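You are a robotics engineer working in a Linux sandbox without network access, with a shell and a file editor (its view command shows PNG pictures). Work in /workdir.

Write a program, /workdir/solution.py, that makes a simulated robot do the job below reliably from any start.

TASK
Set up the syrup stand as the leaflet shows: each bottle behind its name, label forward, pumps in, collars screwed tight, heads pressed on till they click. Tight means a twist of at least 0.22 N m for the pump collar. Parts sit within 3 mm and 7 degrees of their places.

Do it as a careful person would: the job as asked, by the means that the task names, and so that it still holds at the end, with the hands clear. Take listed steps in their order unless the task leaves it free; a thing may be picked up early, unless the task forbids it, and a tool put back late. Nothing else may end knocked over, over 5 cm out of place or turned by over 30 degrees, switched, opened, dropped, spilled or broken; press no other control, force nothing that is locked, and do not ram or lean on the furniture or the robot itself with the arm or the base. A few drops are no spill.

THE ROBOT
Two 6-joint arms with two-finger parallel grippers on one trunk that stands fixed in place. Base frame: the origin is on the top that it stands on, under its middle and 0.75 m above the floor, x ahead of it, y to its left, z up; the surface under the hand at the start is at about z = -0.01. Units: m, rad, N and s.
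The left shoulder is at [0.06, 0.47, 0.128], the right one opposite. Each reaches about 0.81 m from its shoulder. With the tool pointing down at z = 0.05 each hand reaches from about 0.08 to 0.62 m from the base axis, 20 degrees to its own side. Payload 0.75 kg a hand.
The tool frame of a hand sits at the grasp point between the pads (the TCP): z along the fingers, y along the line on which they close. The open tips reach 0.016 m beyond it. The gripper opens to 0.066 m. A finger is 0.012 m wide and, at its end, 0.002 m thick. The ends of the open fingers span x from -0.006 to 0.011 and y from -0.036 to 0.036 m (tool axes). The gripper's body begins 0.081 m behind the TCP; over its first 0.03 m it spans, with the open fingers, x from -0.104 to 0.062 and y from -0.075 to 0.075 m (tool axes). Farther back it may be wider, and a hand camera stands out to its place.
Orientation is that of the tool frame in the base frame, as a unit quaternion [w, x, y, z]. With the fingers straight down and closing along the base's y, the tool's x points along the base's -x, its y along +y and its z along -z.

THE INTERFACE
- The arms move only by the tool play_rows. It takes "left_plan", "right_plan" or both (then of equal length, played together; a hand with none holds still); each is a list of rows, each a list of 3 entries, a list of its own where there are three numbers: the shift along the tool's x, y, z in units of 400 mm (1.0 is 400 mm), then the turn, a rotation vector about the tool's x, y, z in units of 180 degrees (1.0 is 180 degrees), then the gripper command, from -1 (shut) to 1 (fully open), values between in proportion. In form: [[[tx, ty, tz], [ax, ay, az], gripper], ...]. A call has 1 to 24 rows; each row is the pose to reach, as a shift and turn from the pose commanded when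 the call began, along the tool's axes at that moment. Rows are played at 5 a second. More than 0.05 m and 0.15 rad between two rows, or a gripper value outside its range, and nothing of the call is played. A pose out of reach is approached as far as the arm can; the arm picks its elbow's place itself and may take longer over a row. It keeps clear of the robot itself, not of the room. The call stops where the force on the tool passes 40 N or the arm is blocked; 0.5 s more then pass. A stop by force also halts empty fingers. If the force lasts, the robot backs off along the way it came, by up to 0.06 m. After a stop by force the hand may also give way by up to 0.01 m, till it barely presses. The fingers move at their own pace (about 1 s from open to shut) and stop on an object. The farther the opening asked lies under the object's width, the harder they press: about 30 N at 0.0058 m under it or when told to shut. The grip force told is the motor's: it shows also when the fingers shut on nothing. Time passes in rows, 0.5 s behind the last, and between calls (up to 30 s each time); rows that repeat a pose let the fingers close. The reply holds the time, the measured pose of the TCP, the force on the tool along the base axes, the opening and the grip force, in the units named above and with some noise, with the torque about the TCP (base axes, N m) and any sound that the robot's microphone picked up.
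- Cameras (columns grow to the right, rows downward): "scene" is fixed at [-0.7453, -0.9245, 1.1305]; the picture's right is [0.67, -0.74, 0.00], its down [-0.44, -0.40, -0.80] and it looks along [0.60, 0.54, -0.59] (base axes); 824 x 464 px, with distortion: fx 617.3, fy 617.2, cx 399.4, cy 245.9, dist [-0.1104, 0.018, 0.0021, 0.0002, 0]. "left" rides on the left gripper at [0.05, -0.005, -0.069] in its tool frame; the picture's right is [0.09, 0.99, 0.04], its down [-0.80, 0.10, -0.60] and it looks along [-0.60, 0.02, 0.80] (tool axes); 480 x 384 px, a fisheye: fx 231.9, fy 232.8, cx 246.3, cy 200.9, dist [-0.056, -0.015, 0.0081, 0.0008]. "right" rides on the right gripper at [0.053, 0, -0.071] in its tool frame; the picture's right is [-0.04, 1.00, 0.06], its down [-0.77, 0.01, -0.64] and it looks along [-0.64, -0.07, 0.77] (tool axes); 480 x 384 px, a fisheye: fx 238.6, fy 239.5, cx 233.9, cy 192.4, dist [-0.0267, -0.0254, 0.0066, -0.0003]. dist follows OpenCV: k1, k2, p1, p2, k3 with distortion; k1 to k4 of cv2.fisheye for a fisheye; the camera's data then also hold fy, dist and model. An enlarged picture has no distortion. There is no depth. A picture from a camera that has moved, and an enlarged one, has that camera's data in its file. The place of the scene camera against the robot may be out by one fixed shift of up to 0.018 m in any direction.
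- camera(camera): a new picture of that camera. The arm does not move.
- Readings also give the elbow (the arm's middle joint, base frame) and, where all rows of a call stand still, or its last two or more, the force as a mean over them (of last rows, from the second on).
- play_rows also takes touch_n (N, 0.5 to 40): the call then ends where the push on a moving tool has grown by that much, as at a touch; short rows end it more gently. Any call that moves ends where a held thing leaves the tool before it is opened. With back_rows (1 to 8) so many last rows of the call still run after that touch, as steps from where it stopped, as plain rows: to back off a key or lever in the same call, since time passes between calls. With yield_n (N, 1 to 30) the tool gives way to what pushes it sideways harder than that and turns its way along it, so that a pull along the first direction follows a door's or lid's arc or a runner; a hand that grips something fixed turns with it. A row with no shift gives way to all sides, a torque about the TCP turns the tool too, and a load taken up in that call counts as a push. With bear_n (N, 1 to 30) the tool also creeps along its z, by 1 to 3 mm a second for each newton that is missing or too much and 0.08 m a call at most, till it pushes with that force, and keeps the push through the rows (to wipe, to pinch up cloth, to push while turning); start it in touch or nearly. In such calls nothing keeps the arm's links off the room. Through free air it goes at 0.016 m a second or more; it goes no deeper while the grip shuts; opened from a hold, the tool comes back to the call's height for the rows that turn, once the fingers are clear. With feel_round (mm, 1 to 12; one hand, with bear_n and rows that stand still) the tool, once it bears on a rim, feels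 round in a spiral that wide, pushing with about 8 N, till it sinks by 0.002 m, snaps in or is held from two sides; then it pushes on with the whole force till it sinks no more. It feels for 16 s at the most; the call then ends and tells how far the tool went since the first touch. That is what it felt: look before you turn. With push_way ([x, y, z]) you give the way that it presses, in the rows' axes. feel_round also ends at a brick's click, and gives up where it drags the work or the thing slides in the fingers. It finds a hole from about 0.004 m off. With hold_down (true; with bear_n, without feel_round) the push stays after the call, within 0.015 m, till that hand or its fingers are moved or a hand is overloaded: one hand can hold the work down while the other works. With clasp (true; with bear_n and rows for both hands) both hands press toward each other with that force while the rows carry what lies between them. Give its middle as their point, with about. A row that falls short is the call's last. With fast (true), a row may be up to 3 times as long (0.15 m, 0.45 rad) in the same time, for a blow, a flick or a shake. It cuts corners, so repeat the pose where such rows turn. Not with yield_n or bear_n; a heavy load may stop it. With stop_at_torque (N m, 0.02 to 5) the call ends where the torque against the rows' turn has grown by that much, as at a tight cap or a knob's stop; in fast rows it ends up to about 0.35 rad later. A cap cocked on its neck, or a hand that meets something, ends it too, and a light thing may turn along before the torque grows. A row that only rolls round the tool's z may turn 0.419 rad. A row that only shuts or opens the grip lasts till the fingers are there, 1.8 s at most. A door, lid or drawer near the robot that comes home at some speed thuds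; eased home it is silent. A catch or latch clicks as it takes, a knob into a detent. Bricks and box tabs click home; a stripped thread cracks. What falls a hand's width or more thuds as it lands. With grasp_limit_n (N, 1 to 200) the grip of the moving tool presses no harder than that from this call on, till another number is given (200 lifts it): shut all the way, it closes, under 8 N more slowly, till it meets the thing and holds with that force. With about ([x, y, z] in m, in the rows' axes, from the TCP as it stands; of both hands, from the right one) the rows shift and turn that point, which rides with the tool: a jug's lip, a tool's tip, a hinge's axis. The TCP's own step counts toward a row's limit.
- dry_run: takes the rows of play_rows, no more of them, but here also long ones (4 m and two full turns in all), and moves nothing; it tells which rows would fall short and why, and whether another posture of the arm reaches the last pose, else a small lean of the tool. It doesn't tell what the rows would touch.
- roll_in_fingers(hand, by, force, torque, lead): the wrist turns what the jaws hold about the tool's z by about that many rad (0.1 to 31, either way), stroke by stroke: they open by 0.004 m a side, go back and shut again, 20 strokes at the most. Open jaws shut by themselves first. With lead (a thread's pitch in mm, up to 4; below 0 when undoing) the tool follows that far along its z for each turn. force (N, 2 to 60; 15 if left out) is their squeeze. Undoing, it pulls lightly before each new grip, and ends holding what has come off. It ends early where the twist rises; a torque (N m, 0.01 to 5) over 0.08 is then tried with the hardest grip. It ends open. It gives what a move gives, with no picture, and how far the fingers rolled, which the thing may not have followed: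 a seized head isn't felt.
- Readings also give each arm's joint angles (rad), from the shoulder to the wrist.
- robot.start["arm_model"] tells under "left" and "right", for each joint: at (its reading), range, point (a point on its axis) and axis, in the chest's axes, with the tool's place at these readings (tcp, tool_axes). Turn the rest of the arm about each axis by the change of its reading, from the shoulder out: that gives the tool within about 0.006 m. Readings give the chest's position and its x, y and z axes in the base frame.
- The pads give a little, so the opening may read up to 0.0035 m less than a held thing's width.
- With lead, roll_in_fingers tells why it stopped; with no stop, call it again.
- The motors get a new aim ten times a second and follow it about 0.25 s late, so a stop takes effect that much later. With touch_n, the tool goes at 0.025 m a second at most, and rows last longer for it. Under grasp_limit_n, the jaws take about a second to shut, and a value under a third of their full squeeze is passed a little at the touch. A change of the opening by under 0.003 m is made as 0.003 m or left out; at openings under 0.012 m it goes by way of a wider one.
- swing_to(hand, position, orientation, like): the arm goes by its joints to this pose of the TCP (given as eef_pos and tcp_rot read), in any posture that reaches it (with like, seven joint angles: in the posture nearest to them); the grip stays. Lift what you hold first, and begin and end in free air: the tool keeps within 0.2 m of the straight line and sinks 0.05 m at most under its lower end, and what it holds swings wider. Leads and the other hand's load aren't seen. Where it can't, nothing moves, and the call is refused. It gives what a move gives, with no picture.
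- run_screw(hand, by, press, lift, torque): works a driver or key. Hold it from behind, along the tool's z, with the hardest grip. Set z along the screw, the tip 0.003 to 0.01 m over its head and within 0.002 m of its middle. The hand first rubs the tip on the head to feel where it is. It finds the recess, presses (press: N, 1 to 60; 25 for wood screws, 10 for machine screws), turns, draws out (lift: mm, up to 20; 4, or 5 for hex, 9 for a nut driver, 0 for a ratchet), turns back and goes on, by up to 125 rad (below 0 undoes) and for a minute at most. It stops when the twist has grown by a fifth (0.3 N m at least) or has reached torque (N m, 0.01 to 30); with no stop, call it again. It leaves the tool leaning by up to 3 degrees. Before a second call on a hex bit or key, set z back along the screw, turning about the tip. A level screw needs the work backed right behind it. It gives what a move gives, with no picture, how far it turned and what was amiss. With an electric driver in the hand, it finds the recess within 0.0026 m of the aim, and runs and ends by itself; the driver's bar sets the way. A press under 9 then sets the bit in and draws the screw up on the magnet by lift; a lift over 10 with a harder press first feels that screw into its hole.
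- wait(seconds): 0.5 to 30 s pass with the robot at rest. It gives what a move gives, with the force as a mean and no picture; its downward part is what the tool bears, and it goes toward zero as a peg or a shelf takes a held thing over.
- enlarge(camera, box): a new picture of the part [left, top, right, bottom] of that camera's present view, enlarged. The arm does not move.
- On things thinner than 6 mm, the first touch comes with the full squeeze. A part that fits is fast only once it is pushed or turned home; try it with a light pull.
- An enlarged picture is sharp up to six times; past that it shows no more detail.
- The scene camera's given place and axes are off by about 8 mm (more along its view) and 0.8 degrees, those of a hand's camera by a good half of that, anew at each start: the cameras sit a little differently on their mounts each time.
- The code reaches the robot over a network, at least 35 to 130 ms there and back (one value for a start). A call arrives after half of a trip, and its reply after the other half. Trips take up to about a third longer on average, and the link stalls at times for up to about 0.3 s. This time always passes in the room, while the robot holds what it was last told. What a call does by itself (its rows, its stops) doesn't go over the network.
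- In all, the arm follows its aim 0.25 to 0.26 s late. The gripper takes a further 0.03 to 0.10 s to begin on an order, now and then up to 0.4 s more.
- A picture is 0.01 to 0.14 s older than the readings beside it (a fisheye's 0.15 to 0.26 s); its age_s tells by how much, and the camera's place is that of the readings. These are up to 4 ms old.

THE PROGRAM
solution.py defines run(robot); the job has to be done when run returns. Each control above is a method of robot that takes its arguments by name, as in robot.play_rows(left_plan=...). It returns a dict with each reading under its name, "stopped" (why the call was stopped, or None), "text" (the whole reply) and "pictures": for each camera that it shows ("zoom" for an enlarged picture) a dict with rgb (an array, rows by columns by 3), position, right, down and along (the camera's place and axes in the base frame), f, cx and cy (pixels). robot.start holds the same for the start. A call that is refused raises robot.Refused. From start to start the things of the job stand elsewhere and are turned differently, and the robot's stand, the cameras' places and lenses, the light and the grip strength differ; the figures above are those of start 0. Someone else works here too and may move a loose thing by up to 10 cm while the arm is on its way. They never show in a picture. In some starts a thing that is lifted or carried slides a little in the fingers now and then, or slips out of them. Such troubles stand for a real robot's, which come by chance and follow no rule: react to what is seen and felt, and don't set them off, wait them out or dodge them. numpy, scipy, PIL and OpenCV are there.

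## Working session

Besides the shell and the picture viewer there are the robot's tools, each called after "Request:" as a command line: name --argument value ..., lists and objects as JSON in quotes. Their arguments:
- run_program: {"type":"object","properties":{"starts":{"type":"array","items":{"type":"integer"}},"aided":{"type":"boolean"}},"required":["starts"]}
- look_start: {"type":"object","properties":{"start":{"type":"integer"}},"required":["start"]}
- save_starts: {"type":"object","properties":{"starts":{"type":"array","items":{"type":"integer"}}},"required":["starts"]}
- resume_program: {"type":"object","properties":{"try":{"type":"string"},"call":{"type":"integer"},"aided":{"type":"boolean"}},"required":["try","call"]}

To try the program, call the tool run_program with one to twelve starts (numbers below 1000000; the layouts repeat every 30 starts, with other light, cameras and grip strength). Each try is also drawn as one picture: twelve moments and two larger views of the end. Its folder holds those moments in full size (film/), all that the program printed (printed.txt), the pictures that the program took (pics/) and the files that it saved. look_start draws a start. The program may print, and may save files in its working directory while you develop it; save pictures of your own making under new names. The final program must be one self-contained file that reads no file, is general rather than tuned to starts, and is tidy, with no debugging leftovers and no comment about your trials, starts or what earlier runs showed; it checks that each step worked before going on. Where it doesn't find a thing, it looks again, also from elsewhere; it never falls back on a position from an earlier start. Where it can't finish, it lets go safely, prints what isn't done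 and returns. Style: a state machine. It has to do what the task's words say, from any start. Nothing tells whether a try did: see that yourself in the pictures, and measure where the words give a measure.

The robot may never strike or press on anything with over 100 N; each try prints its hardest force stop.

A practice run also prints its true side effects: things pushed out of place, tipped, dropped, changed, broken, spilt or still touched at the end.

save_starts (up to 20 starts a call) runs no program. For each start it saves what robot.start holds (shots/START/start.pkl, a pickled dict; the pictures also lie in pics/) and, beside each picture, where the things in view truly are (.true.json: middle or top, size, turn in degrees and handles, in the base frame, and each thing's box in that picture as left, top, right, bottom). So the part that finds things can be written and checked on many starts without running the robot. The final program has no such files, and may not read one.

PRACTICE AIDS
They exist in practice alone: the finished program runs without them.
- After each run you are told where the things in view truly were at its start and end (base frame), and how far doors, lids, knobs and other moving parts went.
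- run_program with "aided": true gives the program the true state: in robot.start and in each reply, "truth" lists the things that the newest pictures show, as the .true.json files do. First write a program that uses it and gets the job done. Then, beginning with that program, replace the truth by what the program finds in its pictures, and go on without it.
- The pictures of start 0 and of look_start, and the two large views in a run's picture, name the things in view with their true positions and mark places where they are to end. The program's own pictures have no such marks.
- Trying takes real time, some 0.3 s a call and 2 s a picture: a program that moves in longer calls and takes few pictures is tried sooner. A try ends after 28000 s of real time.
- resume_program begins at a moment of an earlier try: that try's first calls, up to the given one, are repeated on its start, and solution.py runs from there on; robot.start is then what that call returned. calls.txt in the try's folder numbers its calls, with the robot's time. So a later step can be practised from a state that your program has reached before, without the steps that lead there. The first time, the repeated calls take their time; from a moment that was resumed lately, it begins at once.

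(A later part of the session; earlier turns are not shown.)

```bash
cd /workdir && cat src/3_vision.py src/4_shapes.py
```

```text
# -------------------------------------------------------------------- seeing


def sample(image, pixels):
    """The image's values at an array of pixel places; zero outside of it."""
    shape = pixels.shape[:-1]
    flat = pixels.reshape(-1, 2).astype(np.float32)
    grid = np.vstack([flat, np.zeros((-len(flat) % 256 or 256, 2), np.float32)]).reshape(-1, 256, 2)
    values = cv2.remap(image, grid, None, cv2.INTER_LINEAR)
    return values.reshape(-1, *image.shape[2:])[:len(flat)].reshape(shape + image.shape[2:])


def project(lens, points):
    """Pixel places of points that are given in the camera's frame."""
    x, y, z = np.moveaxis(points, -1, 0)
    if lens.get("model") == "fisheye":
        radius = np.hypot(x, y) + 1e-12
        angle = np.minimum(np.arctan2(radius, z), 1.5)
        scale = angle * np.polyval(np.r_[lens["dist"][::-1], 1], angle**2) / radius
    else:
        scale = 1 / np.maximum(z, 1e-3)
    return np.stack([lens["cx"] + lens["f"] * scale * x, lens["cy"] + lens.get("fy", lens["f"]) * scale * y], -1)


class View:
    """A picture from a hand's camera, with the camera's true pose."""

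    def __init__(self, arm, picture):
        self.arm, self.lens = arm, picture
        self.joints = arm.camera_joints(camera_pose(picture))
        self.tool = arm.true_forward(self.joints)
        self.camera = self.tool @ arm.mount()
        self.rgb = np.asarray(picture["rgb"], np.float32)
        self.free = np.ones(self.rgb.shape[:2], np.float32)
        if picture.get("model") == "fisheye":
            v, u = np.indices(self.free.shape)
            self.free[np.hypot(u - picture["cx"], v - picture["cy"]) > 0.98 * picture["f"]] = 0
        for piece in finger_pieces(arm.gap()):
            self.hide(self.tool(piece))

    def pixels(self, points):
        return project(self.lens, self.camera.inv()(points))

    def hide(self, body):
        """Takes what a convex body, given by its corners, covers out of use."""
        points = self.camera.inv()((body[:, None] + body[None]).reshape(-1, 3) / 2)
        points = points[unit(points)[:, 2] > 0.15]
        if len(points) > 2:
            cv2.fillConvexPoly(self.free, cv2.convexHull(project(self.lens, points).astype(np.int32)), 0)

    def shows(self, pixels):
        return sample(self.free, pixels) > 0.99

    def density(self, point):
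        """Pixels to the metre at a point."""
        return norm(self.pixels(point + MM * self.camera.R[:, 0]) - self.pixels(point)) / MM

    def balanced(self):
        """The picture in shares of the table's colour."""
        pixels = self.rgb[::3, ::3][self.free[::3, ::3] > 0]
        pixels = pixels[pixels.min(1) >= np.percentile(pixels.min(1), 45)]
        return cv2.GaussianBlur(self.rgb, (0, 0), 0.7) / (np.median(pixels, axis=0) + 1)

    def across(self, edges):
        """Pixel places of edge samples and the directions across them, from the inner side out."""
        at = self.pixels(edges[:, :3])
        along = self.pixels(edges[:, :3] + 1e-4 * edges[:, 3:6]) - at
        out = self.pixels(edges[:, :3] + 1e-4 * edges[:, 6:9]) - at
        normal = unit(along[:, ::-1] * [-1, 1])
        return at, normal * np.where((normal * out).sum(1) < 0, -1, 1)[:, None]

    def find_edges(self, edges, reach):
        """Looks across each sample for its change of colour. Gives places, directions, seen, found."""
        at, normal = self.across(edges)
        offsets = np.arange(-np.ceil(reach) - 3, np.ceil(reach) + 3.1, 0.5)
        line = at[:, None] + offsets[None, :, None] * normal[:, None]
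        colours = sample(self.rgb, line)
        for side in (-1.2, 1.2):
            colours += sample(self.rgb, line + side * (normal[:, ::-1] * [-1, 1])[:, None])
        slope = 2 * gaussian_filter1d(colours, 1.8, axis=1, order=1) / (gaussian_filter1d(colours, 8, axis=1) + 24)
        strength = edge_strength(slope, edges[:, None, 9:12])
        usable = cv2.erode(self.shows(line).astype(np.uint8), np.ones((1, 11), np.uint8), borderValue=0) > 0
        best = (strength * usable * np.exp(-0.5 * (offsets / reach) ** 2))[:, 1:-1].argmax(1) + 1
        row = np.arange(len(edges))
        before, peak, after = (strength[row, best + i] for i in (-1, 0, 1))
        offset = offsets[best] + 0.25 * np.clip((before - after) / np.minimum(before - 2 * peak + after, -1e-9), -2, 2)
        seen = usable[:, len(offsets) // 2]
        found = seen & usable[row, best] & (peak > np.maximum(0.05 * norm(edges[:, 9:12], axis=1), 0.012))
        return at + offset[:, None] * normal, normal, seen, found

    def edge_score(self, edges, shifts, blur):
        """How well the edges match the picture under each of the shifts."""
        logs = cv2.GaussianBlur(np.log(self.rgb + 8), (0, 0), blur)
        free = cv2.erode(self.free, np.ones((int(2 * blur) | 1,) * 2))[..., None]
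        at, normal = self.across(edges)
        places = self.pixels(edges[:, None, :3] + shifts[None])
        slope = sum(sample(cv2.Sobel(logs, -1, 1 - i, i) * free, places) * normal[:, i, None, None] for i in (0, 1))
        full = np.maximum(norm(edges[:, None, 9:12], axis=2), 0.2) * 1.6 / blur
        return np.clip(edge_strength(slope, edges[:, None, 9:12]) / full, -1, 1).sum(0)


def look(arm):
    return View(arm, arm.link.call("camera", camera=arm.name)["pictures"][arm.name])


def zoom(arm, points, margin=6):
    """An enlarged view that takes in the points."""
    lens = arm.link.robot.start["pictures"][arm.name]
    size = np.array(lens["rgb"].shape[1::-1])
    pixels = project(lens, (arm.pose() @ arm.mount()).inv()(points))
    low = np.clip(pixels.min(0) - margin, 0, size - 40)
    high = np.clip(pixels.max(0) + margin, low + 40, size)
    reply = arm.link.call("enlarge", camera=arm.name, box=[int(value) for value in (*low, *high)])
    return View(arm, reply["pictures"]["zoom"])


def edge_strength(slope, step):
    """The slope's part along the expected step of colour; all of it where none is expected."""
    return np.where(step.any(-1), (slope * unit(step)).sum(-1), 0.8 * norm(slope, axis=-1))


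def placed_edges(outline, pose, scale, view):
    """The edges of an outline that face the camera, in the base frame."""
    edges = outline(pose.inv()(view.camera.p) / scale)
    return np.hstack([pose(scale * edges[:, :3]), edges[:, 3:6] @ pose.R.T, edges[:, 6:9] @ pose.R.T, edges[:, 9:]])


def search(outline, scale, views, pose, reach, turns=(0.0,), axes=(EX, EY), steps=10):
    """The best pose on a grid of shifts along two axes and of turns about the thing's own z."""
    line = np.linspace(-reach, reach, 2 * steps + 1)
    shifts = np.array([a * axes[0] + b * axes[1] for a in line for b in line if np.hypot(a, b) <= reach * 1.05])
    best = (-np.inf, pose)
    for turn in turns:
        turned = pose @ Pose(R=rz(turn))
        score = sum(view.edge_score(placed_edges(outline, turned, scale, view), shifts,
                                    max(1.2, 0.6 * view.density(pose.p) * reach / steps)) for view in views)
        if score.max() > best[0]:
            best = (score.max(), turned.moved(shifts[score.argmax()]))
    return best[1]


class Fit:
    """Lays an outline on the edges in some views.

    spread: how far the six numbers of the pose may stray from the guess. Results: pose, match (the
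    share of the visible outline that lies on edges), support (their count) and information.
    """

    def __init__(self, outline, scale, views, guess, spread, reach=3 * MM):
        self.pose = guess
        prior = np.diag(1 / np.square(spread))
        for share in (1, 0.7, 0.45, 0.3, 0.2, 0.2):
            marks = []
            for view in views:
                edges = placed_edges(outline, self.pose, scale, view)
                pixels = max(2.5, max(share * reach, 0.55 * MM) * view.density(self.pose.p))
                at, normal, seen, found = view.find_edges(edges, pixels)
                marks.append((view, self.pose.inv()(edges[found, :3]), at[found], normal[found], pixels, seen.sum()))
            for _ in range(3):
                miss, J, tolerance = (np.concatenate(part) for part in zip(*(self.misses(*m[:5]) for m in marks)))
                weight = 1 / (tolerance**2 + miss**2) / (1 + (miss / (3 * tolerance)) ** 2)
                self.information = J.T @ (J * weight[:, None])
                step = np.linalg.solve(self.information + prior, J.T @ (miss * weight) + prior @ self.pose.to(guess))
                self.pose = self.pose.moved(step[:3], step[3:])
        self.support = int((abs(miss) < 1.8 * tolerance).sum())
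        self.match = self.support / max(sum(mark[5] for mark in marks), 30)

    def misses(self, view, points, at, normal, pixels):
        points = self.pose(points)
        here = view.pixels(points)
        slope = np.stack([((view.pixels(points + 1e-5 * axis) - here) * normal).sum(1) / 1e-5 for axis in np.eye(3)], 1)
        J = np.hstack([slope, np.cross(points - self.pose.p, slope)])
        return ((at - here) * normal).sum(1), J, np.full(len(points), pixels / 4)


def soft(value, start, end):
    """A ramp from 0 at start to 1 at end."""
    return np.clip((value - start) / (end - start), 0, 1).astype(np.float32)


def hues(balanced):
    """How much each pixel looks like each flavour's colour, like gold, black, grey and steel, and how light it is."""
    red, green, blue = np.moveaxis(np.log(balanced + 0.06), -1, 0)
    lightness = balanced.max(-1)
    return {"vanilla": soft(green - blue, 0.2, 0.45) * soft(red - green, -0.25, -0.1) * soft(red - green, 0.5, 0.35)
            * soft(green - blue - (red - green), 0.05, 0.25),
            "cherry": soft(red - green, 0.25, 0.55) * soft(green - blue, 0.3, 0.15),
            "mint": soft(green - red, 0.18, 0.42) * soft(green - blue, 0.05, 0.2),
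            "gold": soft(green - blue, 0.15, 0.4) * soft(green - blue - (red - green), 0, 0.15),
            "black": soft(lightness, 0.62, 0.38) * soft(red - blue, 0.5, 0.3),
            "grey": soft(abs(lightness - 0.7), 0.35, 0.18) * soft(abs(red - green) + abs(blue - green), 0.2, 0.12),
            "steel": soft(blue - red, -0.04, 0.12),
            "light": lightness.astype(np.float32)}


class Chart:
    """A level grid over the table, on which views are laid."""

    def __init__(self, views, low=(-0.1, -0.62), high=(0.72, 0.55), cell=2 * MM):
        self.low, self.cell = np.array(low), cell
        self.xy = np.stack(np.meshgrid(*(np.arange(a, b, cell) for a, b in zip(low, high)), indexing="ij"), -1)
        self.views, self.layers = [(view, view.balanced()) for view in views], {}
        self.likely = np.ones(self.xy.shape[:2])

    def layer(self, hue, height):
        """A hue in the mean of the views at one height: what truly lies that high comes out sharp."""
        if height not in self.layers:
            points = np.dstack([self.xy, np.full(self.xy.shape[:2], height)])
            total = weights = 0.002
            for view, colours in self.views:
                pixels = view.pixels(points)
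                weight = (view.shows(pixels) * unit(view.camera.p - points)[..., 2] ** 4)[..., None]
                total, weights = total + weight * sample(colours, pixels), weights + weight
            self.layers[height] = hues(total / weights)
        return self.layers[height][hue]

    def around(self, layer, inner, outer):
        """The mean of a layer over a ring around each cell."""
        radii = self.cell * norm(np.indices((41, 41)) - 20, axis=0)
        kernel = ((radii >= inner) & (radii <= outer)).astype(np.float32)
        return cv2.filter2D(layer, -1, kernel / kernel.sum())

    def along(self, layer, yaw, ahead, aside):
        """The mean of a layer over a rectangle, given by two ranges, that is turned about each cell."""
        reach = int(np.hypot(abs(np.array(ahead)).max(), abs(np.array(aside)).max()) / self.cell) + 1
        x, y = np.tensordot(rz(-yaw)[:2, :2], self.cell * (np.indices((2 * reach + 1,) * 2) - reach), 1)
        kernel = ((x >= ahead[0]) & (x <= ahead[1]) & (y >= aside[0]) & (y <= aside[1])).astype(np.float32)
        return cv2.filter2D(layer, -1, kernel / kernel.sum())

    def peaks(self, score, least, apart=0.025):
        """The scores and places of the peaks, the highest first."""
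        score, found = score * self.likely, []
        while score.max() > least and len(found) < 10:
            found.append((score.max(), self.xy.reshape(-1, 2)[score.argmax()]))
            score[norm(self.xy - found[-1][1], axis=2) < apart] = least
        return found


# -------------------------------------------------------------------- shapes
# Sizes are those of a set of scale 1; the scale is measured. An edge sample is a row of twelve
# numbers: its place, its direction, the way out of the face, and the step of colour met that way.

FLAVOURS = ("vanilla", "cherry", "mint")
PAINT = {"table": (1, 1, 1), "wood": (0.52, 0.38, 0.28), "pocket": (0.2, 0.17, 0.15), "gold": (0.9, 0.7, 0.3),
         "vanilla": (1.17, 1.0, 0.25), "cherry": (0.9, 0.23, 0.23), "mint": (0.27, 0.8, 0.47)}
STAND_HEIGHT = 0.031
STAND_TOP = (0.2395, 0.0973)
PITCH = 0.078
POCKET_SIDE, POCKET_Y = 0.0513, 0.0087
PLATE, PLATE_Y = (0.0628, 0.0212), -0.0339
BOTTLE_HEIGHT, BOTTLE_HALF = 0.116, 0.0248
SYRUP_TOP, SYRUP_HALF, SYRUP_CORNER = 0.0805, 0.0231, 0.0095
LABEL_BANDS, LABEL_HALF = (0.0313, 0.0473, 0.0637, 0.0785), 0.0125
NECK_FOOT, NECK_RADIUS, MOUTH_RADIUS = 0.103, 0.0134, 0.00977
NECK_PROFILE = np.array([(13.35, 104.6), (13.35, 113)]) * MM
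PUMP_HEIGHT, PUMP_SEAT = 0.1448, 0.103
PUMP_PROFILE = np.array([(3.4, 0), (3.4, 60.7), (9.15, 70.6), (9.15, 103), (12.7, 103), (12.7, 105), (7.57, 105),
                         (7.57, 124), (5.15, 124.8), (5.15, 134.8), (3.6, 134.8), (3.6, 143.4), (2.6, 144.8)]) * MM
HOLDER_HEIGHT, HOLDER_TOP, HOLDER_FOOT, HOLDER_PITCH = 0.114, (0.169, 0.0376), (0.176, 0.068), 0.0526
COLLAR_HEIGHT, COLLAR_RADIUS, COLLAR_HOLE = 0.0163, 0.0169, 0.008
COLLAR_PROFILE = np.array([(17.05, -0.3), (16.87, 14)]) * MM
HEAD_HEIGHT, HEAD_RADIUS = 0.0205, 0.0122
HEAD_PROFILE = np.array([(11.2, 0.7), (11.46, 20.5)]) * MM
SPOUT, SPOUT_RADIUS = np.array([(0, -12, 15.9), (0, -32.2, 15), (0, -39.3, 9.9)]) * MM, 0.0031
ANY_STEP = np.zeros(3)


def colour_step(inner, outer):
    return np.log(np.add(PAINT[outer], 0.1)) - np.log(np.add(PAINT[inner], 0.1))


def hue_step(inner):
    """The step from a colour to a grey of the same brightness."""
    step = colour_step(inner, "table")
    return step - step.mean()


def stroke(start, end, count, out, step):
    start, end = np.array(start, float), np.array(end, float)
    shares = np.linspace(0.1, 0.9, count)[:, None]
    return np.hstack([start + shares * (end - start), np.tile(np.r_[unit(end - start), out, step], (count, 1))])


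def frame(middle, size, step, spacing=0.005, axes=(EX, EY)):
    """The four sides of a rectangle."""
    sides = []
    for i, sign in itertools.product((0, 1), (-1, 1)):
        centre, half = middle + sign * axes[i] * size[i] / 2, axes[1 - i] * size[1 - i] / 2
        sides.append(stroke(centre - half, centre + half, max(2, int(size[1 - i] / spacing)), sign * axes[i], step))
    return np.vstack(sides)


def ring(radius, height, step, count=32):
    angles = np.arange(count) * 2 * np.pi / count
    out = np.stack([np.cos(angles), np.sin(angles), 0 * angles], 1)
    return np.hstack([radius * out + height * EZ, np.cross(EZ, out), out, np.tile(step, (count, 1))])


def facing(edges, eye):
    """How squarely the way out of each sample points at the eye."""
    return (unit(eye - edges[:, :3]) * edges[:, 6:9]).sum(1)


def flanks(start, end, radius, eye, step, spacing=0.003):
    """The two sides of a round rod as the eye sees them."""
    axis = unit(end - start)
    to_eye = eye - start - (eye - start) @ axis * axis
    if norm(to_eye) < 2 * radius:
        return np.zeros((0, 12))
    near = radius / norm(to_eye)
    outs = [near * unit(to_eye) + sign * np.sqrt(1 - near**2) * np.cross(axis, unit(to_eye)) for sign in (-1, 1)]
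    count = 2 + int(norm(end - start) * norm(to_eye) / norm(eye - start) / spacing)
    return np.vstack([stroke(start + radius * out, end + radius * out, count, out, step) for out in outs])


def drum(profile, eye, step):
    """The silhouette, from above, of a body between two rings."""
    foot, top = (ring(radius, height, step, 48) for radius, height in profile)
    sides = flanks(profile[0, 1] * EZ, profile[1, 1] * EZ, profile[:, 0].mean(), eye, step)
    sides[:, :2] = sides[:, 6:8] * np.interp(sides[:, 2:3], profile[:, 1], profile[:, 0])
    return np.vstack([top[facing(top, eye) < 0], foot[facing(foot, eye) > 0], sides])


def covered(points, eye, profile, way=1):
    """Whether a turned body lies before the points as the eye sees them, or with way -1 behind them."""
    rays = points[:, None] + way * np.geomspace(0.8 * MM, 0.13, 70)[:, None] * unit(eye - points)[:, None]
    radii = np.interp(rays[..., 2], profile[:, 1], profile[:, 0], left=0, right=0)
    return (norm(rays[..., :2], axis=2) < radii - 0.1 * MM).any(1)


def stand_outline(order):
    """The stand's top: its origin is the middle of it, and the name plates lie toward -y."""
    inner = []
    for slot, flavour in enumerate(order):
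        x = (slot - 1) * PITCH
        inner.append(frame(np.array([x, POCKET_Y, 0]), (POCKET_SIDE,) * 2, colour_step("pocket", "wood")))
        inner.append(frame(np.array([x, PLATE_Y, 0]), PLATE, colour_step(flavour, "wood"), 0.004))
    rim = frame(np.zeros(3), STAND_TOP, colour_step("wood", "table"), 0.006)

    def outline(eye):
        return np.vstack(inner + [rim[facing(rim, eye) < -0.1]])
    return outline


def bottle_outline(flavour, foot=0.01):
    """The syrup in a bottle, and the neck against it. Origin: the middle of the foot; the label faces -y."""
    step, flat = hue_step(flavour), SYRUP_HALF - SYRUP_CORNER
    bends = ring(SYRUP_CORNER, SYRUP_TOP, step, 24)[1::2]
    bends[:, :2] += flat * np.sign(bends[:, :2])
    sides = frame(SYRUP_TOP * EZ, (2 * flat,) * 2, step, 0.0025)
    sides[:, :3] += SYRUP_CORNER * sides[:, 6:9]
    surface = np.vstack([bends, sides])
    neck = np.array([(NECK_RADIUS + MM, NECK_FOOT), (NECK_RADIUS + MM, BOTTLE_HEIGHT)])

    def outline(eye):
        posts = np.vstack([flanks(np.r_[xy, foot], np.r_[xy, SYRUP_TOP], SYRUP_CORNER, eye, step)
                           for xy in itertools.product((-flat, flat), repeat=2)])
        labelled = (posts[:, 1] < 0) & (posts[:, 2] > 0.03)
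        posts = posts[(posts[:, :2] * posts[:, 6:8] > 0).all(1) & ~labelled]
        body = np.vstack([surface[facing(surface, eye) < 0.12], posts])
        lip, throat = ring(MOUTH_RADIUS, BOTTLE_HEIGHT, step), ring(MOUTH_RADIUS, NECK_FOOT, step)
        mouth = np.vstack([lip[norm(sighted(lip, eye, NECK_FOOT), axis=1) < MOUTH_RADIUS],
                           throat[norm(sighted(throat, eye, BOTTLE_HEIGHT), axis=1) < MOUTH_RADIUS],
                           drum(NECK_PROFILE, eye, -step)])
        on_syrup = norm(sighted(mouth, eye, SYRUP_TOP), 4, axis=1) < SYRUP_HALF - 1.5 * MM
        return np.vstack([body[~covered(body[:, :3], eye, neck)], mouth[on_syrup]])
    return outline


def labelled_bottle_outline(flavour):
    plain, step = bottle_outline(flavour), colour_step(flavour, "table")
    bands = np.vstack([stroke((-LABEL_HALF, -BOTTLE_HALF, z), (LABEL_HALF, -BOTTLE_HALF, z), 8, way * EZ, step + 0.2)
                       for z, way in zip(LABEL_BANDS, (1, -1, 1, -1))])

    def outline(eye):
        return np.vstack([plain(eye), bands[unit(eye - bands[:, :3])[:, 1] < -0.2]])
    return outline


def sighted(edges, eye, height):
    """Where the lines of sight through the samples pass a height."""
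    rays = edges[:, :3] - eye
    return eye[:2] + rays[:, :2] * (height - eye[2]) / rays[:, 2:]


def pump_outline(eye, lowest=0.0):
    """A pump from some height up. Origin: the end of its tube."""
    parts = [ring(radius, height, ANY_STEP, int(8 + 2.2 * radius / MM)) for radius, height in PUMP_PROFILE[[0, 5, 7, 9, 11]]]
    parts[-1] = parts[-1][facing(parts[-1], eye) < 0]
    parts += [flanks(low[1] * EZ, high[1] * EZ, low[0], eye, ANY_STEP, 0.002)
              for low, high in zip(PUMP_PROFILE, PUMP_PROFILE[1:]) if low[0] == high[0]]
    edges = np.vstack(parts)
    return edges[(edges[:, 2] >= lowest) & ~covered(edges[:, :3], eye, PUMP_PROFILE)]


def seated_pump_outline(eye):
    return pump_outline(eye, PUMP_SEAT)


def collar_outline(eye):
    """Origin: the middle of the collar's open foot."""
    hole = ring(COLLAR_HOLE, COLLAR_HEIGHT, -hue_step("gold"))
    return np.vstack([drum(COLLAR_PROFILE, eye, hue_step("gold")), hole[facing(hole, eye) > 0]])


def head_outline(eye):
    """Origin: the middle of the head's foot; the spout points along -y."""
    step = np.full(3, 0.6)
    body = drum(HEAD_PROFILE, eye, step)
    spout = np.vstack([flanks(start, end, SPOUT_RADIUS, eye, step, 0.002) for start, end in zip(SPOUT, SPOUT[1:])])
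    x, y = sighted(body, eye, SPOUT[0, 2]).T
    profile = np.array([(HEAD_RADIUS + MM, 0), (HEAD_RADIUS + MM, HEAD_HEIGHT)])
    lost = covered(spout[:, :3], eye, profile) | covered(spout[:, :3], eye, profile, -1)
    return np.vstack([body[(y > 0) | (abs(x) > 1.6 * SPOUT_RADIUS)], spout[~lost]])


def post(radius, low, high, half=(0, 0), middle=(0, 0)):
    """An upright solid with a rounded rectangle for its section: middle, half sizes, rounding."""
    return np.r_[middle, (low + high) / 2, half, (high - low) / 2, radius]


SOLIDS = {
    "stand": [post(0, -STAND_HEIGHT, 0, np.divide(STAND_TOP, 2))],
    "holder": [post(0, 0, HOLDER_HEIGHT, np.divide(HOLDER_TOP, 2)), post(0, 0, 0.004, np.divide(HOLDER_FOOT, 2))],
    "bottle": [post(0.0098, 0, 0.09, (0.015, 0.015)), post(0.021, 0.09, 0.099), post(NECK_RADIUS, 0.099, BOTTLE_HEIGHT)],
    "pump": [post(0.0034, 0, 0.065), post(0.0092, 0.065, PUMP_SEAT), post(0.0127, PUMP_SEAT, 0.105),
             post(0.0076, 0.105, 0.125), post(0.0052, 0.125, PUMP_HEIGHT)],
    "collar": [post(COLLAR_RADIUS, 0, COLLAR_HEIGHT)],
    "head": [post(HEAD_RADIUS, 0, HEAD_HEIGHT), post(SPOUT_RADIUS, 0.008, 0.019, (0, 0.013), (0, -0.025))],
}

# Sections through a finger in the tool frame (mm): z, x from and to, y from and to beyond half the gap.
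FINGER = np.array([(16, -1.5, 8.5, 0, 2.6), (-25, -17, 18, 4, 20), (-38, -23, 26, 5, 27), (-50, -28, 31, 5, 29),
                   (-62, -20, 20, 5, 29), (-76, -20, 20, 5, 29)]) * MM


def finger_pieces(gap, rim=0.7 * MM):
    """The corners of convex pieces that cover the fingers."""
    sections = [np.array([(x, y + gap / 2, z + rim) for x in (x0 - rim, x1 + rim) for y in (y0 - rim, y1 + rim)])
                for z, x0, x1, y0, y1 in FINGER]
    return [np.vstack(pair) * [1, side, 1] for pair in zip(sections, sections[1:]) for side in (-1, 1)]


def lattice(low, high, spacing=0.013):
    """Points over the faces of a box."""
    lines = [np.linspace(a, b, int((b - a) / spacing) + 2) for a, b in zip(low, high)]
    points = np.array(list(itertools.product(*lines)))
    return points[((points == low) | (points == high)).any(1)]


# The rail, the motor, the housing that stands out in front, and the camera.
HAND_BODY = np.vstack([lattice((-0.02, -0.077, -0.101), (0.02, 0.077, -0.076), 0.016),
                       lattice((-0.04, -0.035, -0.23), (0.03, 0.035, -0.11), 0.04),
                       lattice((-0.112, -0.025, -0.142), (-0.055, 0.025, -0.098), 0.018),
                       lattice((0.042, -0.009, -0.096), (0.063, 0.009, -0.07))])
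FINGER_POINTS = np.array([(x, y, z) for section in zip(FINGER, FINGER[1:])
                          for z, x0, x1, y0, y1 in np.linspace(*section, int((section[0][0] - section[1][0]) / 0.007) + 1,
                                                               endpoint=False)
                          for x in (x0, (x0 + x1) / 2, x1) for y in (y0, y1)])


def hand_points(gap):
    finger = FINGER_POINTS + gap / 2 * EY
    return np.vstack([finger, finger * [1, -1, 1], HAND_BODY])
```

```bash
cd /workdir && cat src/6_world.py src/7_finding.py
```

```text
# --------------------------------------------------------------------- world

POCKET_DEPTH = 0.022
TALLEST = 0.165
# The trunk and the feet of the arms, in the base frame.
ROBOT_SOLIDS = [post(0.047, -0.02, 0.06), post(0.03, 0, 1, middle=(-0.012, 0))] + [
    solid for y in (-0.47, 0.47)
    for solid in (post(0.075, -0.02, 0.2, (0.05, 0), (0.01, y)), post(0, -0.02, 0.008, (0.16, 0.1), (0, y)))]


class Thing:
    def __init__(self, kind, pose, flavour=None):
        self.kind, self.pose, self.flavour = kind, pose, flavour
        self.slot = None

    def __str__(self):
        return f"{self.flavour} {self.kind}" if self.flavour else self.kind


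class World:
    """What is known of the things on the table. A thing's slot is the pocket where it has been fitted."""

    def __init__(self):
        self.scale = 1.0
        self.stand, self.order = None, None
        self.things = []

    @property
    def table(self):
        return self.stand.pose.p[2] - self.scale * STAND_HEIGHT if self.stand else 0.0

    @property
    def surveyed(self):
        """Whether all that stands tall is known."""
        return not self.missing("bottle") and not self.missing("holder")

    def missing(self, kind, flavour=None):
        known = [thing for thing in self.things if thing.kind == kind and flavour in (None, thing.flavour)]
        return (1 if flavour or kind == "holder" else 3) - len(known)

    def shift(self, thing, pose):
        """Gives a thing a new pose; the stand takes along what is fitted in it."""
        for other in self.things if thing is self.stand else []:
            if other.slot is not None:
                other.pose = pose @ thing.pose.inv() @ other.pose
        thing.pose = pose

    def loose(self, kind):
        return [thing for thing in self.things if thing.kind == kind and thing.slot is None]

    def fitted(self, kind, slot):
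        return next((thing for thing in self.things if thing.kind == kind and thing.slot == slot), None)

    def pocket(self, slot):
        return self.stand.pose @ Pose(self.scale * np.array([(slot - 1) * PITCH, POCKET_Y, -POCKET_DEPTH]))

    def outline(self, thing):
        if thing.kind == "stand":
            return stand_outline(self.order)
        if thing.kind == "bottle":
            return (labelled_bottle_outline if thing in self.things else bottle_outline)(thing.flavour)
        return {"pump": seated_pump_outline, "collar": collar_outline, "head": head_outline}[thing.kind]

    def chart(self, views):
        """A chart on which things are sought first before the leaflet, and never on the robot or the stand."""
        chart = Chart(views)
        ahead, aside = np.moveaxis(chart.xy, -1, 0)
        x, y, _ = np.moveaxis(self.stand.pose.inv()(np.dstack([ahead, aside, 0 * ahead])), -1, 0)
        chart.likely[(y > 0.05 + 0.25 * abs(x)) | (ahead < 0)] = 0.4
        chart.likely[(abs(x) < STAND_TOP[0] / 2) & (abs(y) < STAND_TOP[1] / 2)] = 0
        chart.likely[(ahead < 0.17) & (abs(aside) > 0.36) | (np.hypot(ahead, aside) < 0.06)] = 0
        return chart

    def bodies(self, kind, rim=0.0):
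        """The corners of each solid of a kind of thing, in its own frame."""
        round_about = ring(1, 0, ANY_STEP, 24)[1::2, :3]
        return [np.vstack([solid[:3] + (solid[6] + rim) * round_about + solid[3:6] * np.sign(round_about + end * EZ)
                           for end in (-1, 1)]) for solid in self.scale * np.array(SOLIDS[kind])]

    def points(self, kind):
        return np.vstack(self.bodies(kind))


class Obstacles:
    """What an arm and its load have to keep clear of."""

    def __init__(self, world, arm, without=()):
        self.world, self.arm = world, arm
        things = [thing for thing in world.things if thing is not arm.held and thing not in without]
        solids = [(Pose(), solid) for solid in ROBOT_SOLIDS]
        solids += [(thing.pose, world.scale * solid) for thing in things for solid in SOLIDS[thing.kind]]
        if world.surveyed:
            sides = [thing.pose.p[1] for thing in world.things]
            edges = max(sides + [0.36]) + 0.07, min(sides + [-0.48]) - 0.09
            solids += [(Pose(), post(0, 0, TALLEST, (0.4, 0.3), (0.58, y + 0.3 * np.sign(y)))) for y in edges]
        else:
            solids.append((Pose(), post(0, 0, TALLEST, (2, 2))))
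        self.middles = np.array([pose(solid[:3]) for pose, solid in solids])
        self.axes = np.array([pose.R for pose, _ in solids])
        self.sizes = np.array([solid[3:] for _, solid in solids])

    def behind(self, points):
        """The distance to the leaflet that leans back behind the things, and to the wall."""
        if not self.world.stand:
            return 0.48 - 0.2 * np.maximum(-points[:, 1], 0) - points[:, 0]
        from_stand = self.world.stand.pose.inv()
        x, y, _ = from_stand(points).T
        height = points[:, 2] - self.world.table
        known = from_stand([thing.pose.p for thing in self.world.things]) + 0.025 * EY
        known = np.vstack([known, (-0.12, 0.055, 0), (0.12, 0.055, 0)])
        foot = (known[:, 1] - 0.12 * abs(x[:, None] - known[:, 0])).max(1)
        leaflet = np.max([0.9 * (foot + 0.5 * height - y), height - 0.27, abs(x) - 0.38], axis=0)
        return np.minimum(leaflet, foot + 0.2 - y)

    def distance(self, points):
        extents = norm(self.sizes[:, :3], axis=1) + self.sizes[:, 3]
        near = norm(self.middles - np.clip(self.middles, points.min(0), points.max(0)), axis=1) < extents + 0.08
        over = abs((points - self.middles[near, None]) @ self.axes[near]) - self.sizes[near, None, :3]
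        beside = np.hypot(*np.maximum(over[..., :2], 0).T).T + np.minimum(over[..., :2].max(-1), 0) - self.sizes[near, 3:]
        above = over[..., 2]
        gaps = np.hypot(np.maximum(beside, 0), np.maximum(above, 0)) + np.minimum(np.maximum(beside, above), 0)
        return np.minimum(gaps.min(0, initial=0.08), self.behind(points))

    def clearance(self, pose, points):
        """How far some points that ride with the tool, and the forearm, are from everything."""
        joints = self.arm.chain(self.arm.inverse(pose))[1]
        gaps = self.distance(np.vstack([np.linspace(joints[2], joints[3], 9)[3:], pose(points)]))
        return min(gaps[:6].min() - 0.045, gaps[6:].min())


def plan_travel(world, arm, goal):
    """The lowest way to a pose that is clear of everything, or None."""
    start, obstacles = arm.pose(), Obstacles(world, arm)
    points = hand_points(max(arm.gap(), arm.opening))
    if arm.held:
        points = np.vstack([points, arm.in_hand(world.points(arm.held.kind))])
    least_ease = min(0, arm.ease(start), arm.ease(goal)) - 0.03
    for margin, lift in itertools.product((0.022, 0.008), np.arange(0, 0.36, 0.025)):
        height = min(start.p[2], goal.p[2]) + lift
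        up, over = (arm.drawn_in(pose.raised(max(0, height - pose.p[2]))) for pose in (start, goal))
        if min(obstacles.clearance(pose, points) for pose in (up, over)) < margin:
            continue
        legs = [(line(start, up, 0.018), min(obstacles.clearance(start, points) - 2 * MM, 3 * MM), start, up),
                ((arm.sweep if arm.held else arm.swing)(up, over), margin, None, None),
                (line(over, goal, 0.018), min(obstacles.clearance(goal, points) - 2 * MM, 3 * MM), over, goal)]
        legs = [(poses, least) for poses, least, a, b in legs if a is None or norm(a.p - b.p) > MM]
        if all(arm.ease(pose) > least_ease and obstacles.clearance(pose, points) > least
               for poses, least in legs for pose in poses):
            return [pose for poses, _ in legs for pose in poses]
    return None


def travel(world, arm, goal):
    poses = plan_travel(world, arm, goal)
    if poses is None:
        raise Trouble(f"the {arm.name} arm finds no clear way")
    arm.insist(arm.follow(poses + [goal]))


def park(world, arm):
    goal = Pose([0.25, 0.43 * arm.side, 0.26], tool_rot(-0.2 * arm.side))
    if not world.stand:
        arm.insist(arm.follow(arm.swing(arm.pose(), goal)))
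    elif norm(arm.pose().p - goal.p) > 0.04:
        travel(world, arm, goal)


def make_room(world, arms, arm):
    for other in arms:
        if other is not arm:
            park(world, other)


def viewpoint(world, arm, point, distance, azimuth, slant):
    """A safe pose from which the camera sees a point past the fingers, or None."""
    R = tool_rot(azimuth, slant - 14 * DEG)
    pose = Pose(point - distance * tool_rot(azimuth, slant)[:, 2] - R @ arm.told_mount.p, R)
    return pose if arm.ease(pose) > 0.03 and Obstacles(world, arm).clearance(pose, hand_points(FULL_GAP)) > 0.03 else None


def overlook(world, arm, x, y):
    """A picture of a part of the table, from as straight above as the arm gets; None if it can't."""
    point = np.array([x, y, world.table])
    for slant, turn in itertools.product(np.array([8, 16, 0, 24, 32, -10, 40]) * DEG, (0, 0.5, -0.5)):
        pose = viewpoint(world, arm, point, 0.34 / np.cos(slant), heading(point - arm.shoulder) + turn, slant)
        if pose and plan_travel(world, arm, pose):
            travel(world, arm, pose)
            return look(arm)
    return None


def close_view(world, arm, thing, reach):
    """An enlarged view of a thing, without what stands before it."""
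    points = world.points(thing.kind)
    if thing.kind == "pump" and thing is not arm.held:
        points[:, 2] = np.maximum(points[:, 2], world.scale * PUMP_SEAT)
    if arm.held:
        arm.held.pose = arm.pose() @ arm.in_hand
    middle = thing.pose(points.mean(0))
    view = zoom(arm, thing.pose(points + reach * unit(points * [1, 1, 0])))
    for other in world.things:
        if other is not thing and other.kind not in ("stand", "holder") and (other.slot is None or other.slot != thing.slot):
            for body in world.bodies(other.kind, MM):
                if thing.kind == "stand" or norm(other.pose(body.mean(0)) - view.camera.p) < norm(middle - view.camera.p):
                    view.hide(other.pose(body))
    return view


# --------------------------------------------------------------- calibration

STAND_SEARCH = [(0.34, -0.05), (0.42, 0.0), (0.26, -0.1), (0.42, -0.15), (0.26, 0.05), (0.4, 0.12)]


class Calibration:
    """Finds the errors of both arms, and the stand's pose and scale, from pictures of the stand."""

    def __init__(self, world, arms):
        self.world, self.arms, self.shots = world, arms, []

    def run(self):
        world = self.world
        for arm in self.arms:
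            self.find_stand(arm)
            for number, pose in enumerate(self.poses(arm, 12)):
                if plan_travel(world, arm, pose):
                    travel(world, arm, pose)
                    view = zoom(arm, world.stand.pose(corners(0, (0.25, 0.11, 0))), 6 if number > 3 else 25)
                    if self.take(view, self.fit(view, world.stand.pose, world.order, 0.03)) and number < 5:
                        self.solve()
            park(world, arm)
        misfits = self.solve()
        for arm in self.arms:
            if sum(misfit < 9 for shot, misfit in zip(self.shots, misfits) if shot[0] is arm) < 8:
                raise Trouble(f"the {arm.name} hand's pictures of the stand don't agree")

    def find_stand(self, arm):
        world = self.world
        for x, y in ([world.stand.pose.p[:2]] if world.stand else []) + STAND_SEARCH:
            view = overlook(world, arm, x, y)
            for guess, order in spot_stand(view) if view else []:
                fit = self.fit(view, guess, order, 0.012)
                if self.take(view, fit):
                    if not world.stand:
                        world.stand, world.order = Thing("stand", fit.pose.upright()), order
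                        world.things.append(world.stand)
                    self.solve()
                    return
        raise Trouble("the stand was not found")

    def poses(self, arm, count):
        """Views of the stand with the joints as different as can be."""
        chance, obstacles = np.random.default_rng(0), Obstacles(self.world, arm)
        stand = self.world.stand.pose.p
        out, poses = heading(stand - arm.shoulder), []
        for _ in range(2500):
            lean = np.cross(level(out + chance.uniform(-0.6, 1.1) * arm.side), EZ) * chance.uniform(0, 0.9)
            R = rotm(lean) @ tool_rot(out + chance.uniform(-2.6, 2.6))
            pose = Pose(stand - R @ [chance.uniform(-0.06, -0.02), 0, chance.uniform(0.17, 0.33)], R)
            if pose.p[2] > 0.2 and arm.ease(pose) > 0.08 and obstacles.clearance(pose, hand_points(FULL_GAP)) > 0.03:
                poses.append(pose)
        joints = np.array([arm.inverse(pose) for pose in poses])
        joints, chosen = joints / joints.std(0), [0]
        while len(chosen) < count:
            chosen.append(norm(joints[:, None] - joints[chosen], axis=2).min(1).argmax())
        chosen.sort(key=lambda i: (joints[i, 5] < 0, abs(joints[i, 5])))
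        return [poses[i] for i in chosen]

    def fit(self, view, guess, order, reach):
        outline, scale, spread = stand_outline(order), self.world.scale, np.repeat([0.03, 0.1], 3)
        guess = search(outline, scale, [view], guess, reach, np.array([-4, 0, 4]) * DEG)
        return Fit(outline, scale, [view], Fit(outline, scale, [view], guess, spread, 8 * MM).pose, spread)

    def take(self, view, fit):
        if fit.match < 0.75 or fit.support < 180:
            return False
        seen = view.camera.inv() @ fit.pose
        spread = np.linalg.inv(fit.information) / 2 + np.diag(np.repeat([0.2 * MM, 0.05 * DEG], 3) ** 2)
        weight = np.linalg.cholesky(np.linalg.inv(spread)).T
        self.shots.append((view.arm, view.joints, Pose(seen.p / self.world.scale, seen.R), weight))
        return True

    def misfits(self, x):
        stand, errors = Pose(x[:3], rz(x[3])), dict(zip(self.arms, np.split(x[5:], 2)))
        return np.array([
            weight @ (arm.true_forward(q, errors[arm]) @ arm.mount(errors[arm]) @ Pose(seen.p * x[4], seen.R)).to(stand)
            for arm, q, seen, weight in self.shots])

    def solve(self):
        """Updates the stand, the scale and the arms' errors. Gives how badly each picture fits."""
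        world = self.world
        x = np.r_[world.stand.pose.p, world.stand.pose.yaw, world.scale, self.arms[0].errors, self.arms[1].errors]
        usual = np.r_[x[:2], STAND_HEIGHT - 5 * MM, x[3], 1, np.zeros(len(x) - 5)]
        prior = np.r_[1, 1, 5 * MM, 1, 0.03, ARM_ERROR_SPREAD, ARM_ERROR_SPREAD] ** -2
        for tolerance in (100, 12, 6):
            misfits = self.misfits(x)
            J = np.stack([(self.misfits(x + 1e-6 * step) - misfits).ravel() / 1e-6 for step in np.eye(len(x))], 1)
            weight = np.repeat(1 / (1 + (norm(misfits, axis=1) / tolerance) ** 2), 6)
            x = x + np.linalg.solve(J.T @ (J * weight[:, None]) + np.diag(prior),
                                    prior * (usual - x) - J.T @ (weight * misfits.ravel()))
        world.stand.pose, world.scale = Pose(x[:3], rz(x[3])), x[4]
        self.arms[0].errors, self.arms[1].errors = np.split(x[5:], 2)
        return norm(self.misfits(x), axis=1)


# ------------------------------------------------------------------- finding

SURVEY = [(0.08, 0.25), (0.1, 0.08), (0.22, 0.02), (0.36, 0.03), (0.46, 0.15), (0.33, 0.17), (0.2, 0.2), (0.22, 0.34),
          (0.35, 0.33), (0.48, 0.32)]
SURVEY += [(x, -y) for x, y in SURVEY] + [(0.5, -0.46), (0.33, -0.46)]
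LEAST_MATCH = {"stand": 0.7, "bottle": 0.55, "pump": 0.6, "collar": 0.65, "head": 0.75}
ROUND = ("pump", "collar")


def measure(world, thing, views, reach, turn=8 * DEG, tilt=0.3 * DEG):
    """Corrects the pose of a thing that stands about where it is thought to. False if it isn't there."""
    outline, turn = world.outline(thing), 0 if thing.kind in ROUND else turn
    turns = np.linspace(-turn, turn, 2 * int(turn / (4 * DEG)) + 1)
    guess = search(outline, world.scale, views, thing.pose.upright(), reach, turns)
    fit = Fit(outline, world.scale, views, guess, [0.01, 0.01, 3 * MM, tilt, tilt, turn + 1e-4], 2 * MM)
    found = fit.match > LEAST_MATCH[thing.kind] and abs(fit.pose.p[2] - guess.p[2]) < 0.008
    if found:
        world.shift(thing, fit.pose)
    return found


def label_contrasts(world, bottle, view):
    """For each face that the view shows, by its quarter turns, how much it has of the label's bands."""
    contrasts = {}
    bands = np.array([[(x, -BOTTLE_HALF, z) for x in np.linspace(-0.01, 0.01, 9) for z in np.linspace(low, high, 11)[2:-2]]
                      for low, high in zip(LABEL_BANDS, LABEL_BANDS[1:])])
    for quarter in range(4):
        pose = bottle.pose @ Pose(R=rz(quarter * np.pi / 2))
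        points = pose(world.scale * bands)
        pixels = view.pixels(points)
        if unit(view.camera.p - points.mean((0, 1))) @ pose.R[:, 1] < -0.17 and view.shows(pixels).mean() > 0.9:
            low, middle, high = np.log(sample(view.rgb, pixels).min(-1) + 8)
            contrasts[quarter] = min(np.median(low), np.median(high)) - np.percentile(middle, 25)
    return contrasts


def look_round(world, arms, thing):
    """Brings a camera to one side of a thing after another. Yields the arm each time."""
    point = thing.pose.p + world.scale * {"bottle": 0.06, "holder": HOLDER_HEIGHT}.get(thing.kind, 0.01) * EZ
    arm = min(arms, key=lambda arm: norm(point - arm.shoulder))
    make_room(world, arms, arm)
    out, seen = heading(point - arm.shoulder), []
    sides = list(out + np.array([0, 30, -30, 60, -60, 90, -90, 120, -120, 150, -150]) * DEG)
    while sides:
        side = max(sides, key=lambda side: min([abs(wrap(side - other)) for other in seen] + [80 * DEG]))
        sides.remove(side)
        for slant in np.array([36, 30] if thing.kind == "bottle" else [18, 28, 8]) * DEG:
            pose = viewpoint(world, arm, point, (0.3 - point[2]) / np.cos(slant), side, slant)
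            if pose and plan_travel(world, arm, pose):
                travel(world, arm, pose)
                seen.append(side)
                yield arm
                break


def inspect(world, arms, thing):
    """Whether a closer look confirms a collar or a head."""
    return any(measure(world, thing, [close_view(world, arm, thing, 0.014)], 0.012, 16 * DEG)
               for arm in itertools.islice(look_round(world, arms, thing), 2))


def inspect_bottle(world, arms, bottle):
    """Whether closer looks confirm a bottle and show which face has the label."""
    faces, misses = {}, 0
    for arm in look_round(world, arms, bottle):
        view = close_view(world, arm, bottle, 0.016)
        if measure(world, bottle, [view], 0.014, 8 * DEG if faces else 44 * DEG):
            faces.update(label_contrasts(world, bottle, view))
        else:
            misses += 1
        labelled = [quarter for quarter in faces if faces[quarter] > 0.25] or set(range(4)) - set(faces)
        if len(labelled) == 1:
            bottle.pose = bottle.pose @ Pose(R=rz(labelled.pop() * np.pi / 2))
            return True
        if misses > 1 + len(faces):
            break
    return False


def inspect_holder(world, arms, holder):
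    """The pumps that closer looks show in the holder."""
    seats = [holder.pose @ Pose(world.scale * np.array([slot * HOLDER_PITCH, 0, HOLDER_HEIGHT - PUMP_SEAT]))
             for slot in (-1, 0, 1)]
    pumps, found = [Thing("pump", seat) for seat in seats], []
    for arm in itertools.islice(look_round(world, arms, holder), 2):
        found += [pump for pump in pumps
                  if pump not in found and measure(world, pump, [close_view(world, arm, pump, 0.014)], 0.012)]
        if len(found) >= world.missing("pump"):
            break
    return found


def identify(world, arms, views):
    """Adds to the world what is missing in it and is found in the views."""
    chart, table, scale = world.chart(views), world.table, world.scale

    def candidates(kind, poses, flavour=None):
        fresh = (Thing(kind, pose, flavour) for pose in poses
                 if all(norm((pose.p - other.pose.p)[:2]) > 0.02 for other in world.things))
        return itertools.takewhile(lambda _: world.missing(kind, flavour), itertools.islice(fresh, 5))

    for flavour in FLAVOURS:
        for bottle in candidates("bottle", spot_bottles(chart, table, scale, flavour), flavour):
            if inspect_bottle(world, arms, bottle):
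                world.things.append(bottle)
    for kind, spot in (("collar", spot_collars), ("head", spot_heads)):
        for thing in candidates(kind, spot(chart, table, scale)) if world.missing(kind) else []:
            if inspect(world, arms, thing):
                world.things.append(thing)
    for holder in candidates("holder", spot_holders(chart, table, scale)) if world.missing("holder") else []:
        pumps = inspect_holder(world, arms, holder)
        if len(pumps) >= world.missing("pump"):
            world.things += [holder] + pumps


def survey(world, arms, places):
    """Looks at places of the table from above and takes up what is found there."""
    views = []
    for x, y in places:
        arm = min(arms, key=lambda arm: abs(arm.shoulder[1] - y))
        make_room(world, arms, arm)
        views.append(overlook(world, arm, x, y))
    identify(world, arms, [view for view in views if view])
```

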